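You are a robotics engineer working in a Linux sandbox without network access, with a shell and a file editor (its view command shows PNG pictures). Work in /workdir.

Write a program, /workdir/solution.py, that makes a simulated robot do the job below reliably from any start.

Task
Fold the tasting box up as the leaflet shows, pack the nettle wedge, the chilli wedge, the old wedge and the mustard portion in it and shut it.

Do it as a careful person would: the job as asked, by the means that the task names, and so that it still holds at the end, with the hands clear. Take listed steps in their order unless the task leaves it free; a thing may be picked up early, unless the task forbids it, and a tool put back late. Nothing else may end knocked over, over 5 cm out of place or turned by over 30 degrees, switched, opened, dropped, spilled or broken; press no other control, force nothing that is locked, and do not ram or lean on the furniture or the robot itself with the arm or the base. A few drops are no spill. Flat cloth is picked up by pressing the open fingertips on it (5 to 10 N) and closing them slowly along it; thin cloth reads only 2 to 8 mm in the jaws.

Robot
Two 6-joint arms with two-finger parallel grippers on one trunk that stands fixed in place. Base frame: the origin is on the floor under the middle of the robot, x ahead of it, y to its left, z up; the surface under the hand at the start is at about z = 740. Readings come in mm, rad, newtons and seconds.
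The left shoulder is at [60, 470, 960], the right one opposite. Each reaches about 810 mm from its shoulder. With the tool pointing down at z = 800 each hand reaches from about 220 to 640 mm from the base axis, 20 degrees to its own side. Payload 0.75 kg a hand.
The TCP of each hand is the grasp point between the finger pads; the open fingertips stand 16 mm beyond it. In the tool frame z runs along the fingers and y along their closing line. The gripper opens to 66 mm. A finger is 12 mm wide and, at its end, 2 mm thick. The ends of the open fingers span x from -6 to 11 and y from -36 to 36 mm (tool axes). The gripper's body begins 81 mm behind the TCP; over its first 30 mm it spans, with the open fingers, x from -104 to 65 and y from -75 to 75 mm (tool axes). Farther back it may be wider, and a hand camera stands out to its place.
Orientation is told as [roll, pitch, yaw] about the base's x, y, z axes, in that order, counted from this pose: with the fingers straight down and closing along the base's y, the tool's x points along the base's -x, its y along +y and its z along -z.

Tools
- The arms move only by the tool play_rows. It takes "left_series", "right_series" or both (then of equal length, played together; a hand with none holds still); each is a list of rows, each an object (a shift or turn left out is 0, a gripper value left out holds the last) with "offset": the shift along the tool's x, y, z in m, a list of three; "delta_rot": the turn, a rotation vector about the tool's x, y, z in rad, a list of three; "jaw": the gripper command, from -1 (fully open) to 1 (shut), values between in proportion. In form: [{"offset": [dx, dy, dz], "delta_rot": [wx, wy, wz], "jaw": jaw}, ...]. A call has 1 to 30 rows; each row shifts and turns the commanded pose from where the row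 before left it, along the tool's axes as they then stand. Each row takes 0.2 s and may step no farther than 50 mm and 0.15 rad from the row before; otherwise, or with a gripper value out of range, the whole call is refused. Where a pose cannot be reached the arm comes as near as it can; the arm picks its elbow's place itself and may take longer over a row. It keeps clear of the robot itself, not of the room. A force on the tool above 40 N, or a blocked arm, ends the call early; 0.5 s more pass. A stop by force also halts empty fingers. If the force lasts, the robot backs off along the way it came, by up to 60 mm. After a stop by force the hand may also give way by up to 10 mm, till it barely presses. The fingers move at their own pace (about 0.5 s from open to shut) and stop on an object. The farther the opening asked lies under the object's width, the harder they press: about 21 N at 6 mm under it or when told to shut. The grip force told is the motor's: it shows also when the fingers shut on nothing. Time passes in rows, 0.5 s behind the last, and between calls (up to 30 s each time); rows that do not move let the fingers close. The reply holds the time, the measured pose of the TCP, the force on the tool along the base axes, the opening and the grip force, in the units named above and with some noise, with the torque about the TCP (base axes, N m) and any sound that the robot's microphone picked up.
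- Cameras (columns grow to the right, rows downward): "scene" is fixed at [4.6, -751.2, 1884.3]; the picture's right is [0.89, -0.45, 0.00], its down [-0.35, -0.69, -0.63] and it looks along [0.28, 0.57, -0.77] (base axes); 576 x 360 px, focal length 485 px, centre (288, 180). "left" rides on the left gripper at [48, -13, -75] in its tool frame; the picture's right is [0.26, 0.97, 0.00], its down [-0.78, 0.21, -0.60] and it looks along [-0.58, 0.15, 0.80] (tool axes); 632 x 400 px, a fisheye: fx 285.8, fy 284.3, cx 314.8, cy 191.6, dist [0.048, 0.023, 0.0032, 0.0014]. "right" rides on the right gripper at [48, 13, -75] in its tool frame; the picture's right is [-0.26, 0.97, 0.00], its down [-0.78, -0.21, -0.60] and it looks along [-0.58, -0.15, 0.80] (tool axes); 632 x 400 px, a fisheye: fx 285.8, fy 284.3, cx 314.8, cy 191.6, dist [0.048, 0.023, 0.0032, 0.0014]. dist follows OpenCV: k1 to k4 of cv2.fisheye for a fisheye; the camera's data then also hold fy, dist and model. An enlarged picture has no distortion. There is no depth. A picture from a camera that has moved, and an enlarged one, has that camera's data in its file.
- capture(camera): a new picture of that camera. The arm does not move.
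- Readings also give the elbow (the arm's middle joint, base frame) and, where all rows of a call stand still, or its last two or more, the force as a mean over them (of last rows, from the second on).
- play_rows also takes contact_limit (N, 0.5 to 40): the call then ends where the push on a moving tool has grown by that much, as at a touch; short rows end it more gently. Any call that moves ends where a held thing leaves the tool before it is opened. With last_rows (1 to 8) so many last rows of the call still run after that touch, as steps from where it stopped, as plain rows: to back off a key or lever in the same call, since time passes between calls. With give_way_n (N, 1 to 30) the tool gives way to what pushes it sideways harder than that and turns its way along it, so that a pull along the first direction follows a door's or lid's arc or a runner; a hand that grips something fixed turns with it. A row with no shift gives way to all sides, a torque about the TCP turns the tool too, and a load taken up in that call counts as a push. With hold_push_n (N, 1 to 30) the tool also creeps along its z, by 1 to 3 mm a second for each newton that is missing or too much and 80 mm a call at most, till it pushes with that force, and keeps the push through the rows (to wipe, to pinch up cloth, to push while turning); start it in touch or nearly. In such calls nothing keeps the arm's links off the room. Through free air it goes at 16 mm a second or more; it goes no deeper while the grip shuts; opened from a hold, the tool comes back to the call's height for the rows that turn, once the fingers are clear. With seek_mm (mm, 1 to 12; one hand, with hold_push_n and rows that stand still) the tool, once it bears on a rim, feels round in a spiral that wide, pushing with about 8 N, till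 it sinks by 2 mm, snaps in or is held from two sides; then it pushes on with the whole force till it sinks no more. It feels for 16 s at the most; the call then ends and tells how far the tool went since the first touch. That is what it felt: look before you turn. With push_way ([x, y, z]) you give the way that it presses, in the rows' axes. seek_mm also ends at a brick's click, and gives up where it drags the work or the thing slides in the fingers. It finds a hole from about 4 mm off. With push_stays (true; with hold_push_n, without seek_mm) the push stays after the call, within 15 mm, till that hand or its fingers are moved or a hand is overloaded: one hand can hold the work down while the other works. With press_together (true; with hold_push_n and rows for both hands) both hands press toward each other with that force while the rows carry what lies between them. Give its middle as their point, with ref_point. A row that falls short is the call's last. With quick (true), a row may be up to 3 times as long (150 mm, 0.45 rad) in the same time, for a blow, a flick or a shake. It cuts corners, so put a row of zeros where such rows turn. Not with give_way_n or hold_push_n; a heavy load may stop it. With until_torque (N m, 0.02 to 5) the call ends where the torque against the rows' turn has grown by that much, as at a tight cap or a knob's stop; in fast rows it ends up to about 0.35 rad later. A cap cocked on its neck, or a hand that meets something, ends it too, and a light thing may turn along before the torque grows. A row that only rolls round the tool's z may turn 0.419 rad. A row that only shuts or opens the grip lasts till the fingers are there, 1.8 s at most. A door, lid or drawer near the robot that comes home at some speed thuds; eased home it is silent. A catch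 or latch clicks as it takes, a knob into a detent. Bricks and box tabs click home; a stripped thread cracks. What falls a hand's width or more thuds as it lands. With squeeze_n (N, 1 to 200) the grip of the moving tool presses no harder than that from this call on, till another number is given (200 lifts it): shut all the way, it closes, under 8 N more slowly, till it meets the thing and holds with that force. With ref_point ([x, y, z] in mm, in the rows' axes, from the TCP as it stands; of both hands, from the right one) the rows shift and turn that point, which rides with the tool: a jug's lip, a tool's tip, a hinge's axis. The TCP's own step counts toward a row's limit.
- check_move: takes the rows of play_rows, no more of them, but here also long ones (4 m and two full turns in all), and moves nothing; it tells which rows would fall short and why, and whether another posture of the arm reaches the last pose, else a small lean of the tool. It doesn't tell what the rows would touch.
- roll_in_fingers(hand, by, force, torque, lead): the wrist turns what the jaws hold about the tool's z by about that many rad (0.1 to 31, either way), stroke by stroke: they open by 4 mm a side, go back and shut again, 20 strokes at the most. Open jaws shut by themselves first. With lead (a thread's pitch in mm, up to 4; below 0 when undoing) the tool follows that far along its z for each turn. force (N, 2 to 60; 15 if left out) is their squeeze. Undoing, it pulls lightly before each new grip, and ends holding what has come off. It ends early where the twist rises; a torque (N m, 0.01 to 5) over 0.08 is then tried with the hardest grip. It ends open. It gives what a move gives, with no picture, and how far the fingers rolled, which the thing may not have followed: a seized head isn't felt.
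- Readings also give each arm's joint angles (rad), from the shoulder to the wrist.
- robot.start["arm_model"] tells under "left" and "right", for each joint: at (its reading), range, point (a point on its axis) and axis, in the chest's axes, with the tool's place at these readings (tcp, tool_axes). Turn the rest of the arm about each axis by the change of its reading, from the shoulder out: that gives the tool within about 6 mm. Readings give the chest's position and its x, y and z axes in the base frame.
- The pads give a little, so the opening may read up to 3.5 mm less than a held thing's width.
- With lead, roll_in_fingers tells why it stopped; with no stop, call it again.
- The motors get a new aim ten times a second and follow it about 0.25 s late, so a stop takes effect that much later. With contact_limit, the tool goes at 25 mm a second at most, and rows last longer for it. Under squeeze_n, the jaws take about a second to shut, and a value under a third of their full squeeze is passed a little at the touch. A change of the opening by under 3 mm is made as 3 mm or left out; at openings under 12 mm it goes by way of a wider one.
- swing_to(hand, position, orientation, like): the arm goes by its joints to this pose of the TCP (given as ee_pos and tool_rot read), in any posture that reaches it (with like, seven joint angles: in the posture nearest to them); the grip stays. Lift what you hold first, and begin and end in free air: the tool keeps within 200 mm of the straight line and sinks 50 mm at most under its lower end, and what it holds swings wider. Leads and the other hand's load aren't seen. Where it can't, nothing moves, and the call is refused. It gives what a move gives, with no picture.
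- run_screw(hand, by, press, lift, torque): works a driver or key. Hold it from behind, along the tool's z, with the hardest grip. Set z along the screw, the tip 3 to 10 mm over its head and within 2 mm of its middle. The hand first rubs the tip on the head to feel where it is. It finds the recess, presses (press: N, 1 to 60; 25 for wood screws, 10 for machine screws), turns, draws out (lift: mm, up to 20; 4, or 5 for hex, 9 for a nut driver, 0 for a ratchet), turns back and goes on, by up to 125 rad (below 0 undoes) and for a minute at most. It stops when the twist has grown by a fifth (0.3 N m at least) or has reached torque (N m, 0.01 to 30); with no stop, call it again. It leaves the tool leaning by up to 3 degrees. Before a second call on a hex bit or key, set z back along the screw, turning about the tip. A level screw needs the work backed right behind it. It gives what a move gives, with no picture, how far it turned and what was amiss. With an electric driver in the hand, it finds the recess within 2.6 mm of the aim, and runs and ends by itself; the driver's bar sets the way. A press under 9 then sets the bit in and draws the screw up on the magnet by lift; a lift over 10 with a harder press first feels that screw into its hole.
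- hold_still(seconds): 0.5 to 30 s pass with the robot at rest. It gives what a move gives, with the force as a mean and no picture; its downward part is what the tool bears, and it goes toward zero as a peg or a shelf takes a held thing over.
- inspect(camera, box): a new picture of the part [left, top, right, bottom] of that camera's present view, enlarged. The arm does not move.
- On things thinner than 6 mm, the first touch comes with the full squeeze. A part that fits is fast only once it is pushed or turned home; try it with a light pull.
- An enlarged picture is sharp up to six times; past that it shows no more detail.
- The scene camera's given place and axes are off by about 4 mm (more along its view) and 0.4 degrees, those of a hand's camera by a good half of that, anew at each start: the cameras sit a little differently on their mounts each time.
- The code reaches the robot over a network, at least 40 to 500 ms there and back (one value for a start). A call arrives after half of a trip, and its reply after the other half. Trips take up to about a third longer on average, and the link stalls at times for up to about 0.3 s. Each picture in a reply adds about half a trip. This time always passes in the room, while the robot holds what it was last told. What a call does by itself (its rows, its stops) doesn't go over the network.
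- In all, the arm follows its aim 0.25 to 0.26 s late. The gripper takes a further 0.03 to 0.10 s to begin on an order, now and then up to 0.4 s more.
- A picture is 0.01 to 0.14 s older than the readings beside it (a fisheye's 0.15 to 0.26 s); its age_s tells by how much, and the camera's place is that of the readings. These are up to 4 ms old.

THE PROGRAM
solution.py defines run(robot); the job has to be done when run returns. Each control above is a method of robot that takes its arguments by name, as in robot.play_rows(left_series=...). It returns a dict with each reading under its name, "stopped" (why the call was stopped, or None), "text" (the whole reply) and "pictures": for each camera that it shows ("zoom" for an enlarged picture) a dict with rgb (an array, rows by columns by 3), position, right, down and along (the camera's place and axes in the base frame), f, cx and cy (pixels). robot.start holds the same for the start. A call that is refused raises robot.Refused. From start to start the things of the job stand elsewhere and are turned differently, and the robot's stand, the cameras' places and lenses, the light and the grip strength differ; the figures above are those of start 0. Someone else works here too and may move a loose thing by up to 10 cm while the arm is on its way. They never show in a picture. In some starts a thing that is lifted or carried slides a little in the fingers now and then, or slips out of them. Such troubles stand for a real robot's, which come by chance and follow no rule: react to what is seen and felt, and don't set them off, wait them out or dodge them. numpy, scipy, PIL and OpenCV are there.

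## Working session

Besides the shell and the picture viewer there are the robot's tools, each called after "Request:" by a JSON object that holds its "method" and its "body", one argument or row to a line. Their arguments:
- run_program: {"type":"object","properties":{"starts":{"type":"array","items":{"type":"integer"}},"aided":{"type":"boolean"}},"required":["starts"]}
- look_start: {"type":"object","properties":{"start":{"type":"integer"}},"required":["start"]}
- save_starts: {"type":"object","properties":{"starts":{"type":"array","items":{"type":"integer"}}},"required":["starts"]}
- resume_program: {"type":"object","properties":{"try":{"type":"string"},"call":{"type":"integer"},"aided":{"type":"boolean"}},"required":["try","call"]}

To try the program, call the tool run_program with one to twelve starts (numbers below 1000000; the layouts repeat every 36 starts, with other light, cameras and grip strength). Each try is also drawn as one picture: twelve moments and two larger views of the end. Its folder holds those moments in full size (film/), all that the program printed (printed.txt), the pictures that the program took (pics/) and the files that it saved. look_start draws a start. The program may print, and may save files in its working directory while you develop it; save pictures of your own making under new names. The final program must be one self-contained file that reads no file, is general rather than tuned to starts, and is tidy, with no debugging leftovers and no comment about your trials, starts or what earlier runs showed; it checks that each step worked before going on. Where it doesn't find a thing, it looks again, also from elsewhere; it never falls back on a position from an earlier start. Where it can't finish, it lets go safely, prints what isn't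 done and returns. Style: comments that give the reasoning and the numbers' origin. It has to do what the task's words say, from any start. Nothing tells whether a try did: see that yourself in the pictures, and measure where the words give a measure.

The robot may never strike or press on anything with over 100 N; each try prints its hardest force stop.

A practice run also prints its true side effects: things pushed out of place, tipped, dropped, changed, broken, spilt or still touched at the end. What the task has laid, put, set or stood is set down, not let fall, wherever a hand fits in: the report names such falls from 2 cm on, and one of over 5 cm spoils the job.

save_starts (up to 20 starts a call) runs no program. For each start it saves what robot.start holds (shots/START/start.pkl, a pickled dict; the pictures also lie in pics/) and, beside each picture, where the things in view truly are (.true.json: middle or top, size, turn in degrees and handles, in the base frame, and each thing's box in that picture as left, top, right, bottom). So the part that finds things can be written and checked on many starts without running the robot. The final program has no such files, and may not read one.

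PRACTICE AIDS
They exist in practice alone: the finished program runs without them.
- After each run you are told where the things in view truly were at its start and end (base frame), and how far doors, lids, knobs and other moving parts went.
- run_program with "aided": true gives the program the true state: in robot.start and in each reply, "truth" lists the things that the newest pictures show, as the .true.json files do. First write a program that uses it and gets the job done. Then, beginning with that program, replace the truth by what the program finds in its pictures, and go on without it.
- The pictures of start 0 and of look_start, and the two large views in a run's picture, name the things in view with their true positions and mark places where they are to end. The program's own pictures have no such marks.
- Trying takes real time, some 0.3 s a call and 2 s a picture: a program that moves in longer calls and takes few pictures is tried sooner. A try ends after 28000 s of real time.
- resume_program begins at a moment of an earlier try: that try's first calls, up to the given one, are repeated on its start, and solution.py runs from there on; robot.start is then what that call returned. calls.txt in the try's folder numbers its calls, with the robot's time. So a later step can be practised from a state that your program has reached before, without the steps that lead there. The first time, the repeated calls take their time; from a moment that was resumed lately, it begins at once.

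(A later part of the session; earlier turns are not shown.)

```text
start 73: the program ran to its end; ended at 2434 s after 1040 calls; force stops 0; side effects: none; picture: runs/094_start73/film.png
truly, at the start (base frame, mm): tasting box middle [382.0, -10.0, 741.0], turned 145.0 degrees; nettle wedge middle [583.0, 299.0, 752.0], turned 155.0 degrees; tasting box inside top [381.0, -12.0, 743.0], turned 145.0 degrees; chilli wedge middle [424.0, 317.0, 752.0], turned 64.0 degrees; old wedge middle [571.0, -379.0, 752.0], turned 147.0 degrees; mustard portion middle [407.0, -346.0, 752.0], turned 40.0 degrees; tasting box back wall middle [311.0, -111.0, 741.0], turned to -0.0 degrees (shut 90.0, open 0.0); tasting box left back ear middle [408.0, -178.0, 741.0], turned to 0.0 degrees (shut 90.0, open 0.0); tasting box lid middle [243.0, -207.0, 741.0], turned to 0.0 degrees (shut 90.0, open 0.0); tasting box right side middle [286.0, 58.0, 741.0], turned to 0.0 degrees (shut 90.0, open 0.0); tasting box left lid wing middle [329.0, -272.0, 741.0], turned to 0.0 degrees (shut 90.0, open 0.0); tasting box right back ear middle [215.0, -42.0, 741.0], turned to 0.0 degrees (shut 90.0, open 0.0); tasting box left side middle [479.0, -78.0, 741.0], turned to 0.0 degrees (shut 90.0, open 0.0); tasting box right front ear middle [356.0, 158.0, 741.0], turned to -0.0 degrees (shut 90.0, open 0.0); tasting box right lid wing middle [153.0, -148.0, 741.0], turned to 0.0 degrees (shut 90.0, open 0.0); tasting box front wall middle [453.0, 91.0, 741.0], turned to -0.0 degrees (shut 90.0, open 0.0)
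truly, at the end (base frame, mm): tasting box middle [393.0, 8.0, 741.0], turned -178.0 degrees; tasting box inside top [393.0, 7.0, 743.0], turned -178.0 degrees; mustard portion middle [353.0, -32.0, 755.0], turned 43.0 degrees; tasting box wall top middle [390.0, 102.0, 795.0], turned to 86.5 degrees (shut 90.0, open 0.0); tasting box front wall middle [390.0, 105.0, 768.0], turned to 89.5 degrees (shut 90.0, open 0.0); tasting box lid flap middle [390.0, 94.0, 776.0], turned to 88.6 degrees (shut 90.0, open 0.0); tasting box inner wall middle [390.0, 98.0, 769.0], turned to 92.7 degrees (shut 90.0, open 0.0); tasting box right back ear middle [333.0, -85.0, 768.0], turned to 92.5 degrees (shut 90.0, open 0.0); tasting box back wall middle [396.0, -89.0, 768.0], turned to 87.9 degrees (shut 90.0, open 0.0); tasting box left back ear middle [458.0, -81.0, 768.0], turned to 92.8 degrees (shut 90.0, open 0.0); tasting box lid middle [393.0, 2.0, 796.0], turned to 91.1 degrees (shut 90.0, open 0.0); tasting box right lid wing middle [307.0, 3.0, 775.0], turned to 91.3 degrees (shut 90.0, open 0.0); tasting box right side middle [301.0, 6.0, 768.0], turned to 89.5 degrees (shut 90.0, open 0.0)
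truly, parts that move: tasting box back wall turns from 90 (shut) to 0 (open) degrees: -0 at the start, -0.3 to 90.5 on the way, 87.9 at the end; tasting box left back ear turns from 90 (shut) to 0 (open) degrees: 0 at the start, -45.9 to 159.7 on the way, 92.8 at the end; tasting box lid turns from 90 (shut) to 0 (open) degrees: 0 at the start, -1.1 to 91.3 on the way, 91.1 at the end; tasting box right side turns from 90 (shut) to 0 (open) degrees: 0 at the start, 0 to 150.5 on the way, 89.5 at the end; tasting box left lid wing turns from 90 (shut) to 0 (open) degrees: 0 at the start, 0 to 157 on the way, 92 at the end; tasting box right back ear turns from 90 (shut) to 0 (open) degrees: 0 at the start, -43.4 to 157 on the way, 92.5 at the end; tasting box left side turns from 90 (shut) to 0 (open) degrees: 0 at the start, 0 to 150.3 on the way, 89.8 at the end; tasting box right front ear turns from 90 (shut) to 0 (open) degrees: -0 at the start, -43.5 to 155.5 on the way, 89.6 at the end
CHECKPOINT shut call 1038
The box is folded, packed and shut.
END None 1040 box [393.0, 8.0, 741.0] 2 t0 nS=90 fS=90? nFE=90? fFE=90? nBE=92 fBE=93 FW=90 WT=86 IW=93 BW=88 LID=91 nW=91 fW=92? FL=89

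start 74: the program ran to its end; ended at 2157 s after 1023 calls; force stops 0; side effects: none; picture: runs/094_start74/film.png
truly, at the start (base frame, mm): tasting box middle [448.0, 90.0, 741.0], turned -169.0 degrees; nettle wedge middle [455.0, 498.0, 752.0], turned -49.0 degrees; tasting box inside top [448.0, 88.0, 743.0], turned -169.0 degrees; chilli wedge middle [593.0, 380.0, 752.0], turned -173.0 degrees; old wedge middle [677.0, -387.0, 752.0], turned 58.0 degrees; mustard portion middle [359.0, -387.0, 752.0], turned -62.0 degrees; tasting box front wall middle [425.0, 211.0, 741.0], turned to -0.0 degrees (shut 90.0, open 0.0); tasting box right front ear middle [309.0, 188.0, 741.0], turned to -0.0 degrees (shut 90.0, open 0.0); tasting box wall top middle [419.0, 240.0, 741.0], turned to -0.0 degrees (shut 90.0, open 0.0); tasting box inner wall middle [413.0, 269.0, 741.0], turned to -0.0 degrees (shut 90.0, open 0.0); tasting box right side middle [332.0, 67.0, 741.0], turned to 0.0 degrees (shut 90.0, open 0.0); tasting box right back ear middle [355.0, -53.0, 741.0], turned to 0.0 degrees (shut 90.0, open 0.0); tasting box right lid wing middle [389.0, -171.0, 741.0], turned to 0.0 degrees (shut 90.0, open 0.0); tasting box left front ear middle [541.0, 233.0, 741.0], turned to -0.0 degrees (shut 90.0, open 0.0); tasting box left side middle [564.0, 112.0, 741.0], turned to 0.0 degrees (shut 90.0, open 0.0); tasting box back wall middle [471.0, -31.0, 741.0], turned to -0.0 degrees (shut 90.0, open 0.0)
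truly, at the end (base frame, mm): tasting box middle [384.0, 1.0, 741.0], turned -180.0 degrees; tasting box inside top [384.0, 0.0, 743.0], turned -180.0 degrees; tasting box wall top middle [384.0, 95.0, 795.0], turned to 87.2 degrees (shut 90.0, open 0.0); tasting box front wall middle [384.0, 98.0, 768.0], turned to 89.5 degrees (shut 90.0, open 0.0); tasting box right back ear middle [322.0, -92.0, 768.0], turned to 90.2 degrees (shut 90.0, open 0.0); tasting box back wall middle [385.0, -96.0, 768.0], turned to 87.9 degrees (shut 90.0, open 0.0); tasting box inner wall middle [384.0, 91.0, 769.0], turned to 92.0 degrees (shut 90.0, open 0.0); tasting box lid flap middle [384.0, 87.0, 773.0], turned to 87.9 degrees (shut 90.0, open 0.0); tasting box left back ear middle [447.0, -90.0, 768.0], turned to 92.6 degrees (shut 90.0, open 0.0); tasting box lid middle [384.0, -5.0, 795.0], turned to 91.8 degrees (shut 90.0, open 0.0); tasting box right lid wing middle [298.0, -2.0, 774.0], turned to 92.8 degrees (shut 90.0, open 0.0); tasting box right side middle [293.0, 1.0, 768.0], turned to 90.2 degrees (shut 90.0, open 0.0)
truly, parts that move: tasting box front wall turns from 90 (shut) to 0 (open) degrees: -0 at the start, -0 to 90.6 on the way, 89.5 at the end; tasting box right front ear turns from 90 (shut) to 0 (open) degrees: -0 at the start, -49.3 to 149.9 on the way, 89.6 at the end; tasting box wall top turns from 90 (shut) to 0 (open) degrees: -0 at the start, -0 to 98.1 on the way, 87.2 at the end; tasting box inner wall turns from 90 (shut) to 0 (open) degrees: -0 at the start, -2 to 109.6 on the way, 92 at the end; tasting box right side turns from 90 (shut) to 0 (open) degrees: 0 at the start, 0 to 152 on the way, 90.2 at the end; tasting box right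 back ear turns from 90 (shut) to 0 (open) degrees: 0 at the start, -49.2 to 153.6 on the way, 90.2 at the end; tasting box right lid wing turns from 90 (shut) to 0 (open) degrees: 0 at the start, 0 to 155.6 on the way, 92.8 at the end; tasting box left front ear turns from 90 (shut) to 0 (open) degrees: -0 at the start, -67 to 159.3 on the way, 89.6 at the end
CHECKPOINT shut call 1021
The box is folded, packed and shut.
END None 1023 box [384.0, 1.0, 741.0] 0 t0 nS=90 fS=89? nFE=90? fFE=90? nBE=90 fBE=93 FW=90 WT=87 IW=92 BW=88 LID=92 nW=93 fW=93? FL=88

start 75: the program ran to its end; ended at 1804 s after 939 calls; force stops 0; side effects: none; picture: runs/094_start75/film.png
truly, at the start (base frame, mm): tasting box middle [448.0, 100.0, 741.0], turned -177.0 degrees; nettle wedge middle [562.0, 390.0, 752.0], turned -35.0 degrees; tasting box inside top [448.0, 98.0, 743.0], turned -177.0 degrees; chilli wedge middle [410.0, 439.0, 752.0], turned 139.0 degrees; old wedge middle [377.0, -422.0, 752.0], turned -114.0 degrees; mustard portion middle [697.0, -453.0, 752.0], turned -32.0 degrees; tasting box right lid wing middle [354.0, -151.0, 741.0], turned to 0.0 degrees (shut 90.0, open 0.0); tasting box wall top middle [439.0, 253.0, 741.0], turned to -0.0 degrees (shut 90.0, open 0.0); tasting box inner wall middle [438.0, 282.0, 741.0], turned to -0.0 degrees (shut 90.0, open 0.0); tasting box right back ear middle [337.0, -29.0, 741.0], turned to 0.0 degrees (shut 90.0, open 0.0); tasting box front wall middle [441.0, 223.0, 741.0], turned to -0.0 degrees (shut 90.0, open 0.0); tasting box right front ear middle [323.0, 216.0, 741.0], turned to -0.0 degrees (shut 90.0, open 0.0); tasting box lid middle [461.0, -141.0, 741.0], turned to 0.0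 degrees (shut 90.0, open 0.0); tasting box back wall middle [455.0, -23.0, 741.0], turned to -0.0 degrees (shut 90.0, open 0.0); tasting box left front ear middle [559.0, 229.0, 741.0], turned to -0.0 degrees (shut 90.0, open 0.0); tasting box lid flap middle [467.0, -254.0, 741.0], turned to 0.0 degrees (shut 90.0, open 0.0)
truly, at the end (base frame, mm): tasting box middle [394.0, 4.0, 741.0], turned -179.0 degrees; tasting box inside top [394.0, 2.0, 743.0], turned -179.0 degrees; tasting box wall top middle [392.0, 98.0, 795.0], turned to 86.7 degrees (shut 90.0, open 0.0); tasting box front wall middle [392.0, 101.0, 768.0], turned to 89.5 degrees (shut 90.0, open 0.0); tasting box inner wall middle [392.0, 94.0, 769.0], turned to 92.5 degrees (shut 90.0, open 0.0); tasting box right back ear middle [333.0, -90.0, 768.0], turned to 89.8 degrees (shut 90.0, open 0.0); tasting box lid flap middle [392.0, 89.0, 768.0], turned to 86.1 degrees (shut 90.0, open 0.0); tasting box back wall middle [396.0, -94.0, 768.0], turned to 87.7 degrees (shut 90.0, open 0.0); tasting box left back ear middle [458.0, -88.0, 768.0], turned to 89.9 degrees (shut 90.0, open 0.0); tasting box lid middle [394.0, -3.0, 792.0], turned to 93.7 degrees (shut 90.0, open 0.0)
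truly, parts that move: tasting box right lid wing turns from 90 (shut) to 0 (open) degrees: 0 at the start, 0 to 157.6 on the way, 93 at the end; tasting box wall top turns from 90 (shut) to 0 (open) degrees: -0 at the start, -0 to 98.1 on the way, 86.7 at the end; tasting box inner wall turns from 90 (shut) to 0 (open) degrees: -0 at the start, -1.1 to 109.9 on the way, 92.5 at the end; tasting box right back ear turns from 90 (shut) to 0 (open) degrees: 0 at the start, -44.5 to 155.4 on the way, 89.8 at the end; tasting box front wall turns from 90 (shut) to 0 (open) degrees: -0 at the start, -0 to 90.5 on the way, 89.5 at the end; tasting box right front ear turns from 90 (shut) to 0 (open) degrees: -0 at the start, -44.6 to 154.1 on the way, 89.6 at the end; tasting box lid turns from 90 (shut) to 0 (open) degrees: 0 at the start, -1 to 93.7 on the way, 93.7 at the end; tasting box back wall turns from 90 (shut) to 0 (open) degrees: -0 at the start, -0.5 to 90.6 on the way, 87.7 at the end
CHECKPOINT shut call 937
The box is folded, packed and shut.
END None 939 box [394.0, 4.0, 741.0] 1 t0 nS=90? fS=90? nFE=90? fFE=90? nBE=90 fBE=90 FW=90 WT=87 IW=92 BW=88 LID=94 nW=93? fW=94? FL=86

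start 76: the program ran to its end; ended at 1847 s after 864 calls; force stops 1, the hardest at 40 N; side effects: none; picture: runs/094_start76/film.png
truly, at the start (base frame, mm): tasting box middle [368.0, 132.0, 741.0], turned -177.0 degrees; tasting box inside top [368.0, 130.0, 743.0], turned -177.0 degrees; chilli wedge middle [397.0, 421.0, 752.0], turned -165.0 degrees; old wedge middle [619.0, -325.0, 752.0], turned -54.0 degrees; mustard portion middle [342.0, -352.0, 752.0], turned 61.0 degrees; tasting box front wall middle [362.0, 255.0, 741.0], turned to -0.0 degrees (shut 90.0, open 0.0); tasting box wall top middle [360.0, 285.0, 741.0], turned to -0.0 degrees (shut 90.0, open 0.0); tasting box inner wall middle [359.0, 314.0, 741.0], turned to -0.0 degrees (shut 90.0, open 0.0); tasting box right front ear middle [244.0, 249.0, 741.0], turned to -0.0 degrees (shut 90.0, open 0.0); tasting box lid middle [379.0, -109.0, 741.0], turned to 0.0 degrees (shut 90.0, open 0.0); tasting box right lid wing middle [271.0, -118.0, 741.0], turned to 0.0 degrees (shut 90.0, open 0.0); tasting box left front ear middle [480.0, 260.0, 741.0], turned to -0.0 degrees (shut 90.0, open 0.0); tasting box right side middle [250.0, 126.0, 741.0], turned to 0.0 degrees (shut 90.0, open 0.0); tasting box back wall middle [373.0, 9.0, 741.0], turned to -0.0 degrees (shut 90.0, open 0.0); tasting box left side middle [486.0, 137.0, 741.0], turned to 0.0 degrees (shut 90.0, open 0.0); tasting box lid flap middle [384.0, -223.0, 741.0], turned to 0.0 degrees (shut 90.0, open 0.0)
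truly, at the end (base frame, mm): tasting box middle [394.0, 10.0, 741.0], turned -179.0 degrees; tasting box inside top [395.0, 8.0, 743.0], turned -179.0 degrees; tasting box wall top middle [393.0, 103.0, 795.0], turned to 90.0 degrees (shut 90.0, open 0.0); tasting box front wall middle [393.0, 107.0, 768.0], turned to 89.5 degrees (shut 90.0, open 0.0); tasting box lid flap middle [393.0, 95.0, 771.0], turned to 87.4 degrees (shut 90.0, open 0.0); tasting box right back ear middle [334.0, -84.0, 768.0], turned to 90.1 degrees (shut 90.0, open 0.0); tasting box back wall middle [396.0, -88.0, 768.0], turned to 87.9 degrees (shut 90.0, open 0.0); tasting box left back ear middle [458.0, -81.0, 768.0], turned to 92.5 degrees (shut 90.0, open 0.0); tasting box lid middle [395.0, 3.0, 794.0], turned to 92.4 degrees (shut 90.0, open 0.0); ring weight middle [515.0, -732.0, 750.0], turned -90.0 degrees; tasting box right side middle [303.0, 9.0, 768.0], turned to 89.9 degrees (shut 90.0, open 0.0); tasting box right lid wing middle [309.0, 5.0, 773.0], turned to 92.9 degrees (shut 90.0, open 0.0)
truly, parts that move: tasting box front wall turns from 90 (shut) to 0 (open) degrees: -0 at the start, -0 to 90.5 on the way, 89.5 at the end; tasting box wall top turns from 90 (shut) to 0 (open) degrees: -0 at the start, -0.3 to 98 on the way, 90 at the end; tasting box inner wall turns from 90 (shut) to 0 (open) degrees: -0 at the start, -0.1 to 98.4 on the way, 89.2 at the end; tasting box right front ear turns from 90 (shut) to 0 (open) degrees: -0 at the start, -45.3 to 154.7 on the way, 89.6 at the end; tasting box lid turns from 90 (shut) to 0 (open) degrees: 0 at the start, -1.1 to 93 on the way, 92.4 at the end; tasting box right lid wing turns from 90 (shut) to 0 (open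) degrees: 0 at the start, 0 to 156.4 on the way, 92.9 at the end; tasting box left front ear turns from 90 (shut) to 0 (open) degrees: -0 at the start, -50.9 to 160.1 on the way, 89.6 at the end; tasting box right side turns from 90 (shut) to 0 (open) degrees: 0 at the start, 0 to 151 on the way, 89.9 at the end
CHECKPOINT shut call 862
The box is folded, packed and shut.
END None 864 box [394.0, 10.0, 741.0] 1 t0 nS=90 fS=90? nFE=90? fFE=90? nBE=90 fBE=92 FW=90 WT=90 IW=89 BW=88 LID=92 nW=93 fW=93? FL=87

start 77: the program ran to its end; ended at 286 s after 200 calls; force stops 0; side effects: none; picture: runs/094_start77/film.png
truly, at the start (base frame, mm): tasting box middle [403.0, 104.0, 741.0], turned 161.0 degrees; nettle wedge middle [531.0, 407.0, 752.0], turned 111.0 degrees; tasting box inside top [403.0, 102.0, 743.0], turned 161.0 degrees; chilli wedge middle [425.0, 424.0, 752.0], turned -98.0 degrees; old wedge middle [579.0, -427.0, 752.0], turned -113.0 degrees; mustard portion middle [431.0, -330.0, 752.0], turned -5.0 degrees; tasting box wall top middle [452.0, 249.0, 741.0], turned to -0.0 degrees (shut 90.0, open 0.0); tasting box inner wall middle [462.0, 277.0, 741.0], turned to -0.0 degrees (shut 90.0, open 0.0); tasting box front wall middle [443.0, 220.0, 741.0], turned to -0.0 degrees (shut 90.0, open 0.0); tasting box right front ear middle [331.0, 258.0, 741.0], turned to -0.0 degrees (shut 90.0, open 0.0); tasting box left front ear middle [554.0, 182.0, 741.0], turned to -0.0 degrees (shut 90.0, open 0.0); tasting box right side middle [291.0, 142.0, 741.0], turned to 0.0 degrees (shut 90.0, open 0.0); tasting box right lid wing middle [223.0, -94.0, 741.0], turned to 0.0 degrees (shut 90.0, open 0.0); tasting box right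 back ear middle [252.0, 25.0, 741.0], turned to 0.0 degrees (shut 90.0, open 0.0); tasting box lid middle [326.0, -125.0, 741.0], turned to 0.0 degrees (shut 90.0, open 0.0); tasting box back wall middle [364.0, -13.0, 741.0], turned to -0.0 degrees (shut 90.0, open 0.0)
truly, at the end (base frame, mm): tasting box middle [403.0, 104.0, 741.0], turned 161.0 degrees; nettle wedge middle [531.0, 407.0, 752.0], turned 111.0 degrees; tasting box inside top [403.0, 102.0, 743.0], turned 161.0 degrees; chilli wedge middle [425.0, 424.0, 752.0], turned -98.0 degrees; old wedge middle [579.0, -427.0, 752.0], turned -113.0 degrees; mustard portion middle [431.0, -330.0, 752.0], turned -5.0 degrees; tasting box right front ear middle [331.0, 258.0, 741.0], turned to -0.0 degrees (shut 90.0, open 0.0); tasting box lid flap middle [290.0, -232.0, 741.0], turned to 0.0 degrees (shut 90.0, open 0.0); tasting box inner wall middle [462.0, 277.0, 741.0], turned to -0.0 degrees (shut 90.0, open 0.0); tasting box wall top middle [452.0, 249.0, 741.0], turned to -0.0 degrees (shut 90.0, open 0.0); tasting box front wall middle [443.0, 220.0, 741.0], turned to -0.0 degrees (shut 90.0, open 0.0); tasting box left lid wing middle [427.0, -163.0, 741.0], turned to 0.0 degrees (shut 90.0, open 0.0); tasting box right side middle [291.0, 142.0, 741.0], turned to 0.0 degrees (shut 90.0, open 0.0); tasting box lid middle [326.0, -125.0, 741.0], turned to 0.0 degrees (shut 90.0, open 0.0); tasting box left front ear middle [554.0, 182.0, 741.0], turned to -0.0 degrees (shut 90.0, open 0.0); tasting box right lid wing middle [223.0, -94.0, 741.0], turned to 0.0 degrees (shut 90.0, open 0.0)
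truly, parts that move: tasting box wall top turns from 90 (shut) to 0 (open) degrees: -0 at the start, -0 to -0 on the way, -0 at the end; tasting box inner wall turns from 90 (shut) to 0 (open) degrees: -0 at the start, -0 to -0 on the way, -0 at the end; tasting box front wall turns from 90 (shut) to 0 (open) degrees: -0 at the start, -0 to -0 on the way, -0 at the end; tasting box right front ear turns from 90 (shut) to 0 (open) degrees: -0 at the start, -0 to -0 on the way, -0 at the end; tasting box left front ear turns from 90 (shut) to 0 (open) degrees: -0 at the start, -0 to -0 on the way, -0 at the end; tasting box right side turns from 90 (shut) to 0 (open) degrees: 0 at the start, 0 to 0 on the way, 0 at the end; tasting box right lid wing turns from 90 (shut) to 0 (open) degrees: 0 at the start, 0 to 0 on the way, 0 at the end; tasting box right back ear turns from 90 (shut) to 0 (open) degrees: 0 at the start, 0 to 0 on the way, 0 at the end
END None 200 box [403.0, 104.0, 741.0] -19 t0

start 78: the program ran to its end; ended at 1983 s after 977 calls; force stops 0; side effects: none; picture: runs/094_start78/film.png
truly, at the start (base frame, mm): tasting box middle [422.0, -38.0, 741.0], turned 146.0 degrees; nettle wedge middle [486.0, 274.0, 752.0], turned 7.0 degrees; tasting box inside top [421.0, -39.0, 743.0], turned 146.0 degrees; chilli wedge middle [300.0, 385.0, 752.0], turned -33.0 degrees; old wedge middle [345.0, -456.0, 752.0], turned 77.0 degrees; mustard portion middle [485.0, -396.0, 752.0], turned -85.0 degrees; tasting box left lid wing middle [374.0, -301.0, 741.0], turned to 0.0 degrees (shut 90.0, open 0.0); tasting box left back ear middle [451.0, -205.0, 741.0], turned to 0.0 degrees (shut 90.0, open 0.0); tasting box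 right side middle [325.0, 29.0, 741.0], turned to 0.0 degrees (shut 90.0, open 0.0); tasting box right front ear middle [394.0, 130.0, 741.0], turned to -0.0 degrees (shut 90.0, open 0.0); tasting box lid middle [287.0, -237.0, 741.0], turned to 0.0 degrees (shut 90.0, open 0.0); tasting box front wall middle [492.0, 64.0, 741.0], turned to -0.0 degrees (shut 90.0, open 0.0); tasting box back wall middle [353.0, -140.0, 741.0], turned to -0.0 degrees (shut 90.0, open 0.0); tasting box wall top middle [508.0, 89.0, 741.0], turned to -0.0 degrees (shut 90.0, open 0.0); tasting box right back ear middle [256.0, -73.0, 741.0], turned to 0.0 degrees (shut 90.0, open 0.0); tasting box left side middle [520.0, -104.0, 741.0], turned to 0.0 degrees (shut 90.0, open 0.0)
truly, at the end (base frame, mm): tasting box middle [393.0, 15.0, 741.0], turned -178.0 degrees; tasting box inside top [393.0, 13.0, 743.0], turned -178.0 degrees; old wedge middle [428.0, -18.0, 755.0], turned -42.0 degrees; tasting box wall top middle [391.0, 108.0, 795.0], turned to 86.5 degrees (shut 90.0, open 0.0); tasting box front wall middle [391.0, 112.0, 768.0], turned to 89.5 degrees (shut 90.0, open 0.0); tasting box inner wall middle [391.0, 105.0, 769.0], turned to 92.7 degrees (shut 90.0, open 0.0); tasting box lid flap middle [391.0, 100.0, 771.0], turned to 87.3 degrees (shut 90.0, open 0.0); tasting box right back ear middle [334.0, -80.0, 768.0], turned to 90.1 degrees (shut 90.0, open 0.0); tasting box back wall middle [396.0, -83.0, 768.0], turned to 87.9 degrees (shut 90.0, open 0.0); tasting box left back ear middle [458.0, -76.0, 768.0], turned to 91.7 degrees (shut 90.0, open 0.0); tasting box lid middle [394.0, 8.0, 794.0], turned to 92.5 degrees (shut 90.0, open 0.0); tasting box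 right side middle [302.0, 12.0, 768.0], turned to 89.6 degrees (shut 90.0, open 0.0); tasting box right lid wing middle [307.0, 9.0, 773.0], turned to 92.2 degrees (shut 90.0, open 0.0)
truly, parts that move: tasting box left lid wing turns from 90 (shut) to 0 (open) degrees: 0 at the start, 0 to 159.9 on the way, 92.8 at the end; tasting box left back ear turns from 90 (shut) to 0 (open) degrees: 0 at the start, -55.7 to 158.5 on the way, 91.7 at the end; tasting box right side turns from 90 (shut) to 0 (open) degrees: 0 at the start, 0 to 151.9 on the way, 89.6 at the end; tasting box right front ear turns from 90 (shut) to 0 (open) degrees: -0 at the start, -48.7 to 150.4 on the way, 89.6 at the end; tasting box lid turns from 90 (shut) to 0 (open) degrees: 0 at the start, -0.1 to 92.6 on the way, 92.5 at the end; tasting box front wall turns from 90 (shut) to 0 (open) degrees: -0 at the start, -0 to 90.5 on the way, 89.5 at the end; tasting box back wall turns from 90 (shut) to 0 (open) degrees: -0 at the start, -0.1 to 90.5 on the way, 87.9 at the end; tasting box wall top turns from 90 (shut) to 0 (open) degrees: -0 at the start, -0.3 to 98 on the way, 86.5 at the end
CHECKPOINT shut call 975
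The box is folded, packed and shut.
END None 977 box [393.0, 15.0, 741.0] 2 t0 nS=90 fS=90? nFE=90? fFE=90? nBE=90 fBE=92 FW=90 WT=86 IW=93 BW=88 LID=92 nW=92 fW=93? FL=87
```

```bash
cd /workdir; cp -r dev/src dev/old/src_094; cut -c1-300 runs/094_start77/log.txt; for s in 68 76; do echo == $s; grep -n -B12 -A8 "STOPPED\|force on the tool\|call [0-9]* play_rows.*N" runs/094_start$s/log.txt | cut -c1-200 | head -60; done; ls runs/094_start77 runs/094_start77/pics | head -40
```

```text
Traceback (most recent call last):
  File "solution.py", line 2101, in run
    steps[0][1]()
    ~~~~~~~~~~~^^
  File "solution.py", line 1968, in prepare
    self.box = Folder(self.rig, self.rig.calibrate())
                                ~~~~~~~~~~~~~~~~~~^^
  File "solution.py", line 1030, in calibrate
    raise Trouble("the arms could not be calibrated on the blank")
<run_path>.Trouble: the arms could not be calibrated on the blank

Not done: make room for the blank, fold the sides up, fold the ears in, lock the front wall, pack the portions, fold the wings and the flap in, shut the lid (the arms could not be calibrated on the blank).
END None 200 box [403.0, 104.0, 741.0] -19 t0 
== 68
19-  edge: in(-13.0,3.6) out(52.9,-0.9) g0 F[-4.8  0.5 -3.3] 
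20-  top 30: in(-12.0,2.8) out(23.3,22.2) g0 F[  7.8  -5.6 -28. ] fS=5
21-  back: in(-11.7,2.3) out(30.2,10.4) g2 F[ 10.9  -6.2 -18. ] fS=5
22-SEE 181 [398.6  65.8   0.3] n378 fS=5(5) fFE=0(0) fBE=-1(0) box [402.0, 64.0, 742.0] 0 t0 fS
23-  edge: in(-13.6,4.4) out(52.2,-0.8) g1 F[-4.3  0.3 -3.9] 
24-  top 30: in(-7.0,3.0) out(36.4,27.7) g13 F[ -2.5  -0.8 -22.6] fS=34
25-  back: in(-1.7,4.0) out(42.4,13.2) g5 F[  1.   -1.8 -12.6] fS=17
26-SEE 207 [392.2  66.9   2.3] n383 fS=15(13) fFE=-0(0) fBE=-1(0) box [396.0, 65.0, 742.0] 2 t0 fS
27-  top: in(-95.5,36.4) out(-29.8,30.7) g0 F[-2.3 -1.8 -9.6] fS=136
28-  held 152 f12: in(-102.5,29.2) out(-36.9,22.8) g0 F[ -4.9  -1.3 -11.5] fS=150 fFE=-41 fBE=-41
29-SEE 239 [392.5  67.4   2.3] n422 fS=90(89) fFE=-21(-20) fBE=-21(-20) box [396.0, 65.0, 742.0] 2 t0 fS
30-  edge: in(-13.4,4.3) out(52.4,-0.3) g0 F[-4.3  1.5 -4.6] 
31:   call 256 play_rows [] stopped in row 12 (right hand): the force on the tool passed its limit at 40 N (the readings are from after the stop); the commanded pose is now the measured one
32:   STOPPED stopped in row 12 (right hand): the force on the tool passed its limit at 40 N (the readings are from after the stop); the commanded pose is now the measured one
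33-SEE 267 [395.6  65.4   1.6] n402 fS=90(88) fFE=-21(-20) fBE=-20(-20) nS=18(14) nFE=-2(0) nBE=-3(0) box [399.0, 63.0, 742.0] 2 t0 nS
34-  top: in(-100.1,35.1) out(-34.5,28.3) g0 F[ -8.4   7.7 -14.8] nS=142 nFE=-12 nBE=-12
35-  held 153 f14: in(-102.9,29.0) out(-37.2,22.4) g1 F[ -7.1   1.4 -13. ] nS=150 nFE=-42 nBE=-42
36-SEE 301 [397.   66.    1.4] n439 fS=90(88) fFE=-20(-20) fBE=-21(-20) nS=88(89) nFE=-21(-20) nBE=-23(-20) box [400.0, 63.0, 742.0] 2 t0 nS
37-CHECKPOINT sides call 301
38-  round: in(28.6,2.7) out(76.4,17.1) g0 F[-1.5 -2.2  1.3] fS=80 fBE=161
39-  held: in(29.1,2.6) out(76.8,17.3) g0 F[-4.1 -5.8  3.7] fS=80 fBE=162
40-  round: in(-71.8,17.1) out(-24.0,2.7) g0 F[-1.5 -0.3  0.4] nS=80 fS=80 nBE=154 fBE=96
--
65-  w38 d0.0: in(-36.0,9.5) out(2.6,9.4) g4 F[1.4 1.2 1.4] nFE=90 fFE=90 nBE=92 fBE=96 FW=90 WT=97 IW=47
66-  w34 d0.0: in(-32.4,8.1) out(2.6,8.0) g3 F[2.2 1.8 3.4] nFE=90 fFE=90 nBE=92 fBE=96 FW=89 WT=97 IW=53
67-   call 399 play_rows [] stopped in row 1 (left hand): the held thing left the tool; the commanded pose is now the measured one
68-  w30 d0.0: in(-26.9,7.7) out(2.9,7.8) g3 F[1.8 1.7 3.5] nFE=90 fFE=90 nBE=92 fBE=96 FW=89 WT=97 IW=60
69-  w26 d0.0: in(-23.5,7.7) out(2.9,7.7) g4 F[2.1 1.9 3.8] nFE=90 fFE=90 nBE=92 fBE=96 FW=89 WT=97 IW=63
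70-  w22 d0.0: in(-22.3,7.8) out(2.4,7.8) g12 F[3.3 2.6 4.7] nFE=90 fFE=90 nBE=92 fBE=96 FW=89 WT=93 IW=68
71-  w18 d0.0: in(-18.0,8.2) out(2.6,8.1) g10 F[2.9 2.3 4.1] nFE=90 fFE=90 nBE=92 fBE=96 FW=89 WT=83 IW=84
72-  w14 d0.0: in(-13.6,8.5) out(2.5,8.4) g9 F[2.4 1.7 3.1] nFE=90 fFE=90 nBE=92 fBE=96 FW=89 WT=74 IW=97
73-   call 407 play_rows [] stopped in row 1 (left hand): the held thing left the tool; the commanded pose is now the measured one
74-  w10 d0.0: in(-7.1,9.0) out(3.2,9.0) g1 F[1.1 1.2 1.7] nFE=90 fFE=90 nBE=92 fBE=96 FW=90 WT=69 IW=109
75-  pull 0: in(-5.8,9.0) out(2.6,9.0) g21 F[-0.5  0.2 -0.2] nFE=90 fFE=90 nBE=92 fBE=96 FW=90 WT=70 IW=110
76-  pinch: in(-5.8,8.9) out(2.6,8.9) g21 F[-1.1 -0.2 -0.6] nFE=90 fFE=90 nBE=92 fBE=96 FW=90 WT=70 IW=110
77:   call 417 play_rows ['heard: click, click'] None
78-  home 30: in(-6.0,6.7) out(2.4,6.6) g21 F[  1.5   1.4 -26.3] nFE=90 fFE=90 nBE=92 fBE=96 FW=90 WT=81 IW=100
79-  top 0: in(-4.3,56.9) out(-4.3,57.0) g0 F[-1.4 -1.6 -2.2] nFE=90 fFE=90 nBE=92 fBE=96 FW=90 WT=81 IW=98
80-  top 8: in(-4.1,56.3) out(-4.1,56.4) g0 F[-1.3 -1.6 -9.7] nFE=90 fFE=90 nBE=92 fBE=96 FW=90 WT=81 IW=98
81-  top 16: in(-4.1,56.0) out(-4.1,56.1) g0 F[ -1.2  -1.4 -17.3] nFE=90 fFE=90 nBE=92 fBE=96 FW=90 WT=83 IW=96
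82-  top 24: in(-4.2,55.2) out(-4.2,55.3) g0 F[ -0.6  -0.8 -24. ] nFE=90 fFE=90 nBE=92 fBE=96 FW=89 WT=90 IW=89
83-SEE 433 [395.4  67.4   1.2] n469 fS=91(90) fBE=99(96) nS=91(90) nBE=96(92) FW=89(90) box [399.0, 65.0, 742.0] 1 t0 nS
84-CHECKPOINT front call 433
85-   look nettle wedge [551.5 430.5] [(0.49, 'net', [552.0, 430.0, 114.0])]
== 76
10-   look mustard portion [ 350. -390.] [(0.86, 'mus', [350.0, -390.0, 0.0])]
11-SEE 126 [397.3  72.4   0.8] n381  box [398.0, 76.0, 742.0] 1 t0 
12-SEE 135 [400.6  62.7   0.3] n379  box [402.0, 66.0, 742.0] 1 t0 
13-CHECKPOINT prepare call 135
14-  edge: in(-9.8,4.7) out(55.9,-0.0) g0 F[-7.   1.4 -2.8] 
15-  top 30: in(-3.1,3.6) out(33.1,24.1) g0 F[  0.2  -1.6 -23.4] fS=11
16-  back: in(-2.7,2.8) out(37.2,10.5) g1 F[  5.7  -3.4 -14.5] fS=11
17-SEE 159 [399.1  63.9   0.9] n378 fS=14(11) fFE=-1(0) fBE=-1(0) box [401.0, 67.0, 742.0] 1 t0 fS
18-  top: in(-94.2,35.1) out(-28.5,29.7) g1 F[-5.   1.1 -6.2] fS=136
19-  held 154 f10: in(-100.3,26.8) out(-34.6,21.4) g1 F[-7.8  2.6 -5.5] fS=150 fFE=-43 fBE=-43
20-SEE 195 [398.3  64.2   1.1] n418 fS=90(89) fFE=-24(-24) fBE=-25(-24) box [399.0, 67.0, 742.0] 1 t0 fS
21-  edge: in(-7.1,4.8) out(58.6,0.3) g1 F[-8.4  2.3 -7.9] 
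22:   call 209 play_rows [] stopped in row 12 (right hand): the force on the tool passed its limit at 40 N (the readings are from after the stop); the commanded pose is now the measured one
23:   STOPPED stopped in row 12 (right hand): the force on the tool passed its limit at 40 N (the readings are from after the stop); the commanded pose is now the measured one
24-SEE 219 [400.1  63.4   0.6] n415 fS=90(89) fFE=-25(-24) fBE=-25(-24) nS=17(12) nFE=-1(0) nBE=-3(0) box [401.0, 67.0, 742.0] 1 t0 nS
25-  top: in(-99.7,35.5) out(-34.1,28.7) g0 F[ -8.    6.3 -14. ] nS=141 nFE=-12 nBE=-12
26-  held 153 f14: in(-102.7,29.3) out(-37.2,22.3) g0 F[ -6.9   0.9 -12.7] nS=151 nFE=-45 nBE=-45
27-SEE 255 [400.9  62.1   0.5] n460 fS=90(89) fFE=-24(-24) fBE=-25(-24) nS=89(90) nFE=-22(-23) nBE=-23(-23) box [401.0, 66.0, 742.0] 1 t0 nS
28-CHECKPOINT sides call 255
29-  round: in(27.8,3.7) out(75.6,18.1) g0 F[ 3.   3.5 -3.1] fS=80 fBE=158
30-  held: in(28.7,3.4) out(76.4,18.1) g0 F[-0.7 -1.2  0.2] fS=80 fBE=160
31-  round: in(-67.0,17.7) out(-19.2,3.6) g0 F[-0.6  4.8 -2.5] nS=82 fS=80 nBE=148 fBE=94
runs/094_start77:
calls.txt
film
film.png
log.txt
pics
printed.txt
solution.py

runs/094_start77/pics:
000_left.json
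000_left.png
000_right.json
000_right.png
000_scene.json
000_scene.png
003_scene.json
003_scene.png
004_zoom.json
004_zoom.png
005_zoom.json
005_zoom.png
006_zoom.json
006_zoom.png
007_zoom.json
007_zoom.png
011_left.json
011_left.png
015_left.json
015_left.png
018_left.json
018_left.png
022_left.json
022_left.png
026_left.json
026_left.png
029_left.json
029_left.png
033_left.json
033_left.png
```

```bash
cd /workdir; cat dev/src/40_blank.py; cat dev/src/30_vision.py
```

```text
# ---------------------------------------------------------------------------------------------
# Fitting the box to pictures, and calibrating the arms and cameras on the flat blank
# ---------------------------------------------------------------------------------------------

def first_hit(moves, eye, points):
    """How far the rays from the eye through the points go before they meet card; else inf."""
    rays = unit(points - eye)
    nearest = np.full(len(rays), np.inf)
    for name, move in moves.items():
        panel, start, way = PANELS[name], apply(inverse(move), eye), rays @ move[:3, :3]
        reach = (CARD / 2 - start[2]) / (way[:, 2] + 1e-9)
        inside = ((start + way * reach[:, None]) @ panel.outward.T < panel.bounds + 0.1).all(1)
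        nearest = np.where(inside & (reach > 0), np.minimum(nearest, reach), nearest)
    return nearest


class Contours:
    """The points of the panels' edges that a view should show, and the borders found near them."""

    def __init__(self, view, shape, names=PANELS):
        self.view, moves, eye = view, shape.moves(), view.T[:3, 3]
        parts = []
        for name in names:
            panel, R = PANELS[name], moves[name][:3, :3]
            middle, out = apply(moves[name], panel.rim), panel.rim_out @ R.T
            along = np.cross(R[:, 2], out)
            across = unit(np.cross(middle - eye, along))
            across *= np.sign((across * out).sum(1))[:, None]
            # Of the card's two faces, the one that lies farther out in the picture makes the contour.
            local = panel.rim + np.sign(across @ R[:, 2])[:, None] * UP * CARD / 2
            parts.append((np.full(len(local), name), local, apply(moves[name], local), along, across,
                          (across * out).sum(1) < 0.12))
        owner, local, X, along, across, edge_on = (np.concatenate(part) for part in zip(*parts))
        depth = np.linalg.norm(X - eye, axis=1)
        behind = np.minimum(*(first_hit(moves, eye, X + d * across) for d in (1, 5))) - depth
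        shows = (first_hit(moves, eye, X - 2.5 * across) > depth - 10) & (behind > 18)
        shows &= ~(edge_on & np.isfinite(behind))
        self.owner, self.local, self.on_card = owner[shows], local[shows], np.isfinite(behind[shows])
        X, along, across = X[shows], along[shows], across[shows]
        self.px, self.unhidden = view.project(X), view.unhidden(X)
        self.tangent = view.project(X + along) - self.px
        self.normal = unit(self.tangent[:, ::-1] * (-1, 1))
        self.normal *= np.sign((self.normal * (view.project(X + across) - self.px)).sum(1))[:, None]

    def borders(self, steps):
        """How sharp a border there is at each step (half pixels) outward from each point.

        Against the table the card shows by its colour; against other card an upright panel
        shows by its shade. Means along the edge smooth out the flutes, 8 mm apart.
        """
        view = self.view
        px = (self.px[:, None, None] + self.normal[:, None, None] * steps[:, None, None]
              + self.tangent[:, None, None] * vec(-2.7, 0, 2.7)[:, None])
        card, green, light = (np.nan_to_num(view.sample(image, px).mean(2))
                              for image in (view.card, view.green, view.light))
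        inner, outer = np.s_[:, :-12], np.s_[:, 12:]
        # Grey beyond the card is the floor past the table's edge, unless it is the robot.
        against_table = (card[:, 4:-8] - card[:, 8:-4]) * (
            (green[outer] > 0.65) | (self.unhidden[:, None] & (card[outer] < 0.4) & (light[outer] > 0)))
        against_card = (light[:, 8:-4] - light[:, 4:-8]) * 2 * (card[outer] > 0.65) * (
            light[outer] - light[inner] > 0.1)
        return np.where(self.on_card[:, None], against_card, against_table) * (card[inner] > 0.65)

    def match(self, reach):
        """Move the pixels onto the borders within so many pixels; drop the points without one."""
        steps = np.arange(-reach - 3, reach + 3.01, 0.5)
        sharp = self.borders(steps)
        rows, best = np.arange(len(sharp)), sharp.argmax(1)
        found = (sharp[rows, best] > 0.15) & (best > 0) & (best < sharp.shape[1] - 1)
        best = np.clip(best, 1, sharp.shape[1] - 2)
        a, b, c = (sharp[rows, best + k] for k in (-1, 0, 1))
        shift = steps[best + 6] + 0.5 * np.clip(0.5 * (a - c) / (a - 2 * b + c - 1e-9), -1, 1)
        self.px = self.px + self.normal * shift[:, None]
        for key in ("owner", "local", "on_card", "px", "normal"):
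            setattr(self, key, getattr(self, key)[found])
        self.names, self.index = np.unique(self.owner, return_inverse=True)
        return self

    def misfit(self, moves, T=None):
        """How far (pixels) the model's points lie from the borders found."""
        M = np.reshape([moves[name] for name in self.names], (-1, 4, 4))[self.index]
        X = np.einsum("nij,nj->ni", M[:, :3, :3], self.local) + M[:, :3, 3]
        # A border of shade may lie on either side of the cut edge, so it counts for less.
        return ((self.view.project(X, T) - self.px) * self.normal).sum(1) / (1 + 1.5 * self.on_card)


def robust_fit(residuals, x, prior, spread, scale, rounds=4):
    """Gauss-Newton with Cauchy weights of the given scale, and a prior on every parameter."""
    x = np.array(x, float)
    for _ in range(rounds):
        r = residuals(x)
        J = np.stack([(residuals(x + d) - r) / 1e-3 for d in np.eye(len(x)) * 1e-3], 1)
        w = 1 / (1 + (r / scale) ** 2) / scale ** 2
        H = J.T @ (J * w[:, None]) + np.diag(1 / spread ** 2)
        x -= np.linalg.solve(H, J.T @ (w * r) + (x - prior) / spread ** 2)
    return x, np.linalg.inv(H)


def search(view, shape, turns):
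    """Rough place of the box in a wide view: card inside its outline and table around it."""
    x, y, card = view.on_table(view.card)
    evidence = ((card > 0.65) * 1.0 - (view.on_table(view.green)[2] > 0.65)).astype(np.float32)
    ray = shape.frame[:3, 3] - view.T[:3, 3]
    best = (-np.inf, None)
    for yaw in shape.place[2] + rad(np.arange(-turns, turns + 1, 2)):
        mask = np.zeros((221, 221), np.uint8)
        for name, move in Shape((0, 0, yaw), shape.angles).moves().items():
            corners = apply(move, PANELS[name].corners)
            shadow = corners - np.outer((corners[:, 2] - TABLE) / ray[2], ray)
            cv2.fillPoly(mask, [np.round(shadow[:, 1::-1] / 4 + 110).astype(np.int32)], 1)
        kernel = (2.0 * mask - cv2.dilate(mask, np.ones((13, 13), np.uint8))).astype(np.float32)
        score = cv2.filter2D(evidence, -1, kernel, borderType=cv2.BORDER_CONSTANT) / mask.sum()
        at = np.unravel_index(score.argmax(), score.shape)
        if score[at] > best[0]:
            best = (score[at], Shape((x[at], y[at], yaw), shape.angles))
    return best


def evidence(view, shape, names):
    """How much speaks for some panels being where the shape has them: the card that they alone
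    account for (in patches of 16 pixels), less the background that they would hide, and the points of
    their edges that lie on a border of shade."""
    moves, eye = shape.moves(), view.T[:3, 3]
    others = {name: move for name, move in moves.items() if name not in names}
    total = 0.0
    for name in names:
        X = apply(moves[name], PANELS[name].face)
        X = X[np.isinf(first_hit(others, eye, X))]
        px = view.project(X)
        area = np.abs(np.linalg.det(np.stack([view.project(X + 3 * moves[name][:3, k]) - px for k in (0, 1)], 1)))
        card = view.sample(view.card, px)
        bare = (view.sample(view.green, px) > 0.65) | (view.unhidden(X) & (card < 0.4))
        total += area / 16 @ ((card > 0.65) * 1.0 - bare)
    contours = Contours(view, shape, names)
    sharp = contours.borders(np.arange(-4.5, 4.6, 0.5)).max(1, initial=0)[contours.on_card]
    return total + (np.clip(sharp / 0.3, 0, 1) - 0.2).sum()


def with_children(name):
    return [name] + [child for other, panel in PANELS.items() if panel.parent == name
                     for child in with_children(other)]


def refine(views, shape, spreads, reaches, names=PANELS):
    """Fit the place and the angles in `spreads`, which tells how far off each may be."""
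    free = list(spreads)
    x = prior = shape.values(free)
    for reach in reaches:
        seen = [Contours(view, shape.with_values(free, x), names).match(reach) for view in views]

        def residuals(x):
            moves = shape.with_values(free, x).moves()
            return np.concatenate([contours.misfit(moves) for contours in seen])

        x, cover = robust_fit(residuals, x, prior, vec(20, 20, 5, *spreads.values()),
                              max(0.5, reach / 6), rounds=3)
    shape = shape.with_values(free, x)
    shape.doubt = dict(zip(["x", "y", "yaw"] + free, np.sqrt(np.diag(cover))))
    shape.support = int((np.abs(residuals(x)) < 1).sum())
    return shape


def fit_shape(views, shape, ranges, fixed=()):
    """Fit the box to views. `ranges` gives the lowest and highest angle of the creases just worked."""
    unknown = {child for name in ranges for child in with_children(name)}
    loose = [name for name in {**shape.angles, **ranges} if name not in fixed]
    shape = refine(views, shape, {name: 2.0 for name in loose if name not in unknown}, (24, 12, 6, 3),
                   [name for name in PANELS if name not in unknown])
    # A second round, because an ear is only found once its side is, and helps to find the side.
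    for _ in range(1 + (len(ranges) > 1)):
        for name, (low, high) in ranges.items():
            def score(angle):
                trial = Shape(shape.place, {**shape.angles, name: angle})
                return sum(evidence(view, trial, with_children(name)) for view in views)

            shape.angles[name] = max(np.arange(low, high + 1, 3.0), key=score)
    return refine(views, shape, dict.fromkeys(loose, 4.0), (5, 3, 3))


def lock_on(view, blank):
    """Match the flat blank in a view whose camera may be 20 mm and 6 degrees off its given pose."""
    given, centre = view.T, apply(view.T, (0, 0, 90))     # the errors turn about the fingertips
    x, moves = np.zeros(6), blank.moves()
    for reach in (45, 30, 16, 8, 4, 3):
        view.T = small(x, centre) @ given
        contours = Contours(view, blank).match(reach)
        view.T = given
        if len(contours.px) < 30:
            return None

        def residuals(x):
            return contours.misfit(moves, small(x, centre) @ given)

        x, _ = robust_fit(residuals, x, np.zeros(6), vec(4, 4, 4, 1.5, 1.5, 1.5), max(0.5, reach / 6))
    return contours if np.median(np.abs(residuals(x))) < 0.5 else None


# Spreads of the errors, from the task sheet: joint offsets (degrees), then the arm's foot, the
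# hand camera and the scene camera (mm and degrees).
ARM_SPREAD = vec(1, 1, 1, 3, 3, 3, 6, 6, 6, 0.5, 0.5, 0.5, 2.5, 2.5, 5, 0.3, 0.3, 0.3)
SCENE_SPREAD = vec(4, 4, 8, 0.4, 0.4, 0.4)


def adjust(arms, shots, scene, place):
    """Fit all errors and the blank's place to matched outlines.

    `shots` are (hand or None for the scene camera, joints, matched contours). Gives the median
    misfit of each shot in pixels, the scene camera's pose and the blank's place.
    """
    def unpack(x):
        errors = {"left": x[:18], "right": x[18:36]}
        cameras = [arms[h].camera(q, errors[h]) if h else scene @ small(x[36:42])
                   for h, q, _ in shots]
        return errors, cameras, dict.fromkeys(PANELS, flat(x[42], x[43], rad(x[44])))

    def misfits(x):
        _, cameras, moves = unpack(x)
        return [contours.misfit(moves, T) for T, (_, _, contours) in zip(cameras, shots)]

    prior = np.r_[np.zeros(42), place[:2], deg(place[2])]
    # Neighbouring outline points share their errors, so the priors get the weight of ten.
    spread = np.r_[ARM_SPREAD, ARM_SPREAD, SCENE_SPREAD, 50, 50, 10] / 3
    x = prior.copy()
    for scale in (20, 5, 1.5, 0.6, 0.5):
        x, _ = robust_fit(lambda x: np.concatenate(misfits(x)), x, prior, spread, scale, rounds=2)
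    for hand, error in unpack(x)[0].items():
        arms[hand].error = error
    return ([np.median(np.abs(r)) for r in misfits(x)], scene @ small(x[36:42]),
            vec(x[42], x[43], rad(x[44])))


# ---------------------------------------------------------------------------------------------
# Pictures
# ---------------------------------------------------------------------------------------------

# Colours are told by log(red / green) and log(blue / green), which shade hardly changes. Each
# picture is balanced so that the table has its usual colour, the mean over many lights.
TABLE_HUE, CARD_HUE = vec(-0.27, -0.20), vec(0.13, -0.28)


def camera_pose(picture):
    R = np.stack([picture["right"], picture["down"], picture["along"]], 1)
    return pose(picture["position"], Rotation.from_matrix(R).as_matrix())


class View:
    """A picture, the true pose T of its camera, and the colour measures taken from it.

    `mount` is the camera's pose on its tool, if it rides on one.
    """

    def __init__(self, picture, T, mount=None):
        self.lens = {k: picture[k] for k in ("f", "fy", "cx", "cy", "dist") if k in picture}
        self.T, self.mount = T, mount
        self.rgb = cv2.GaussianBlur(picture["rgb"].astype(np.float32), (0, 0), 0.7)
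        logs = np.log(self.rgb + 4)
        self.light = logs.mean(2)
        self.hue = logs[..., ::2] - logs[..., 1:2]
        # Where the table has to be, it is the greenest thing of any size.
        hues = np.stack([self.on_table(self.hue[..., k], (300, 600), 560)[2].ravel() for k in (0, 1)], 1)
        lights = self.on_table(self.light, (300, 600), 560)[2].ravel()
        hues, lights = hues[lights > np.log(60)], lights[lights > np.log(60)]
        self.table_light = np.log(120)
        if len(hues) > 50:
            table = hues[:, 0] < np.percentile(hues[:, 0], 5) + 0.1
            cast = np.median(hues[table], 0) - TABLE_HUE
            if cast[0] < 0.22:
                self.hue, self.table_light = self.hue - cast, np.median(lights[table])
        # Red against blue, scaled to 0 on the table and 1 on card; the grey robot reads 0.15.
        self.card = (self.hue - TABLE_HUE) @ (1, -1) / ((CARD_HUE - TABLE_HUE) @ (1, -1))
        # Green against red: 1 on the table, 0 on card and 0.3 on grey.
        self.green = (CARD_HUE[0] - self.hue[..., 0]) / (CARD_HUE[0] - TABLE_HUE[0])

    def project(self, X, T=None):
        T = self.T if T is None else T
        Y = (X - T[:3, 3]) @ T[:3, :3]
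        lens = self.lens
        if lens.get("dist") is not None:
            r = np.hypot(Y[..., 0], Y[..., 1]) + 1e-9
            t = np.arctan2(r, Y[..., 2])
            s = t * np.polyval(np.r_[lens["dist"][::-1], 1], t * t) / r
        else:
            s = 1 / np.maximum(Y[..., 2], 1.0)
        return np.stack([lens["f"] * Y[..., 0] * s + lens["cx"],
                         lens.get("fy", lens["f"]) * Y[..., 1] * s + lens["cy"]], -1)

    def sample(self, image, px):
        """The image's values at pixels; nan outside it."""
        return map_coordinates(image, [px[..., 1] - 0.5, px[..., 0] - 0.5], order=1, cval=np.nan)

    def unhidden(self, X):
        """Which points are sure not to be hidden by the robot: those above or between the open
        fingers, whose lower edges run from x = -8 at the tips back at a slope of 0.36."""
        if self.mount is None:
            return np.zeros(len(X), bool)
        eye, rays = self.mount[:3, 3], (X - self.T[:3, 3]) @ self.T[:3, :3] @ self.mount[:3, :3].T
        edge = vec(1, 0, -0.36)
        reach = (vec(-8, 0, 16) - eye) @ edge / np.minimum(rays @ edge, -1e-6)
        return (rays[:, 0] > -0.36 * rays[:, 2]) | (np.abs(eye[1] + reach * rays[:, 1]) < 29)

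    def on_table(self, image, depth=(100, 900), width=760, cell=4.0):
        """An image laid onto the table's plane: the cells' x and y, and the values."""
        x, y = np.meshgrid(np.arange(*depth, cell), np.arange(-width, width, cell), indexing="ij")
        return x, y, self.sample(image, self.project(np.stack([x, y, np.full_like(x, TABLE)], -1)))
```

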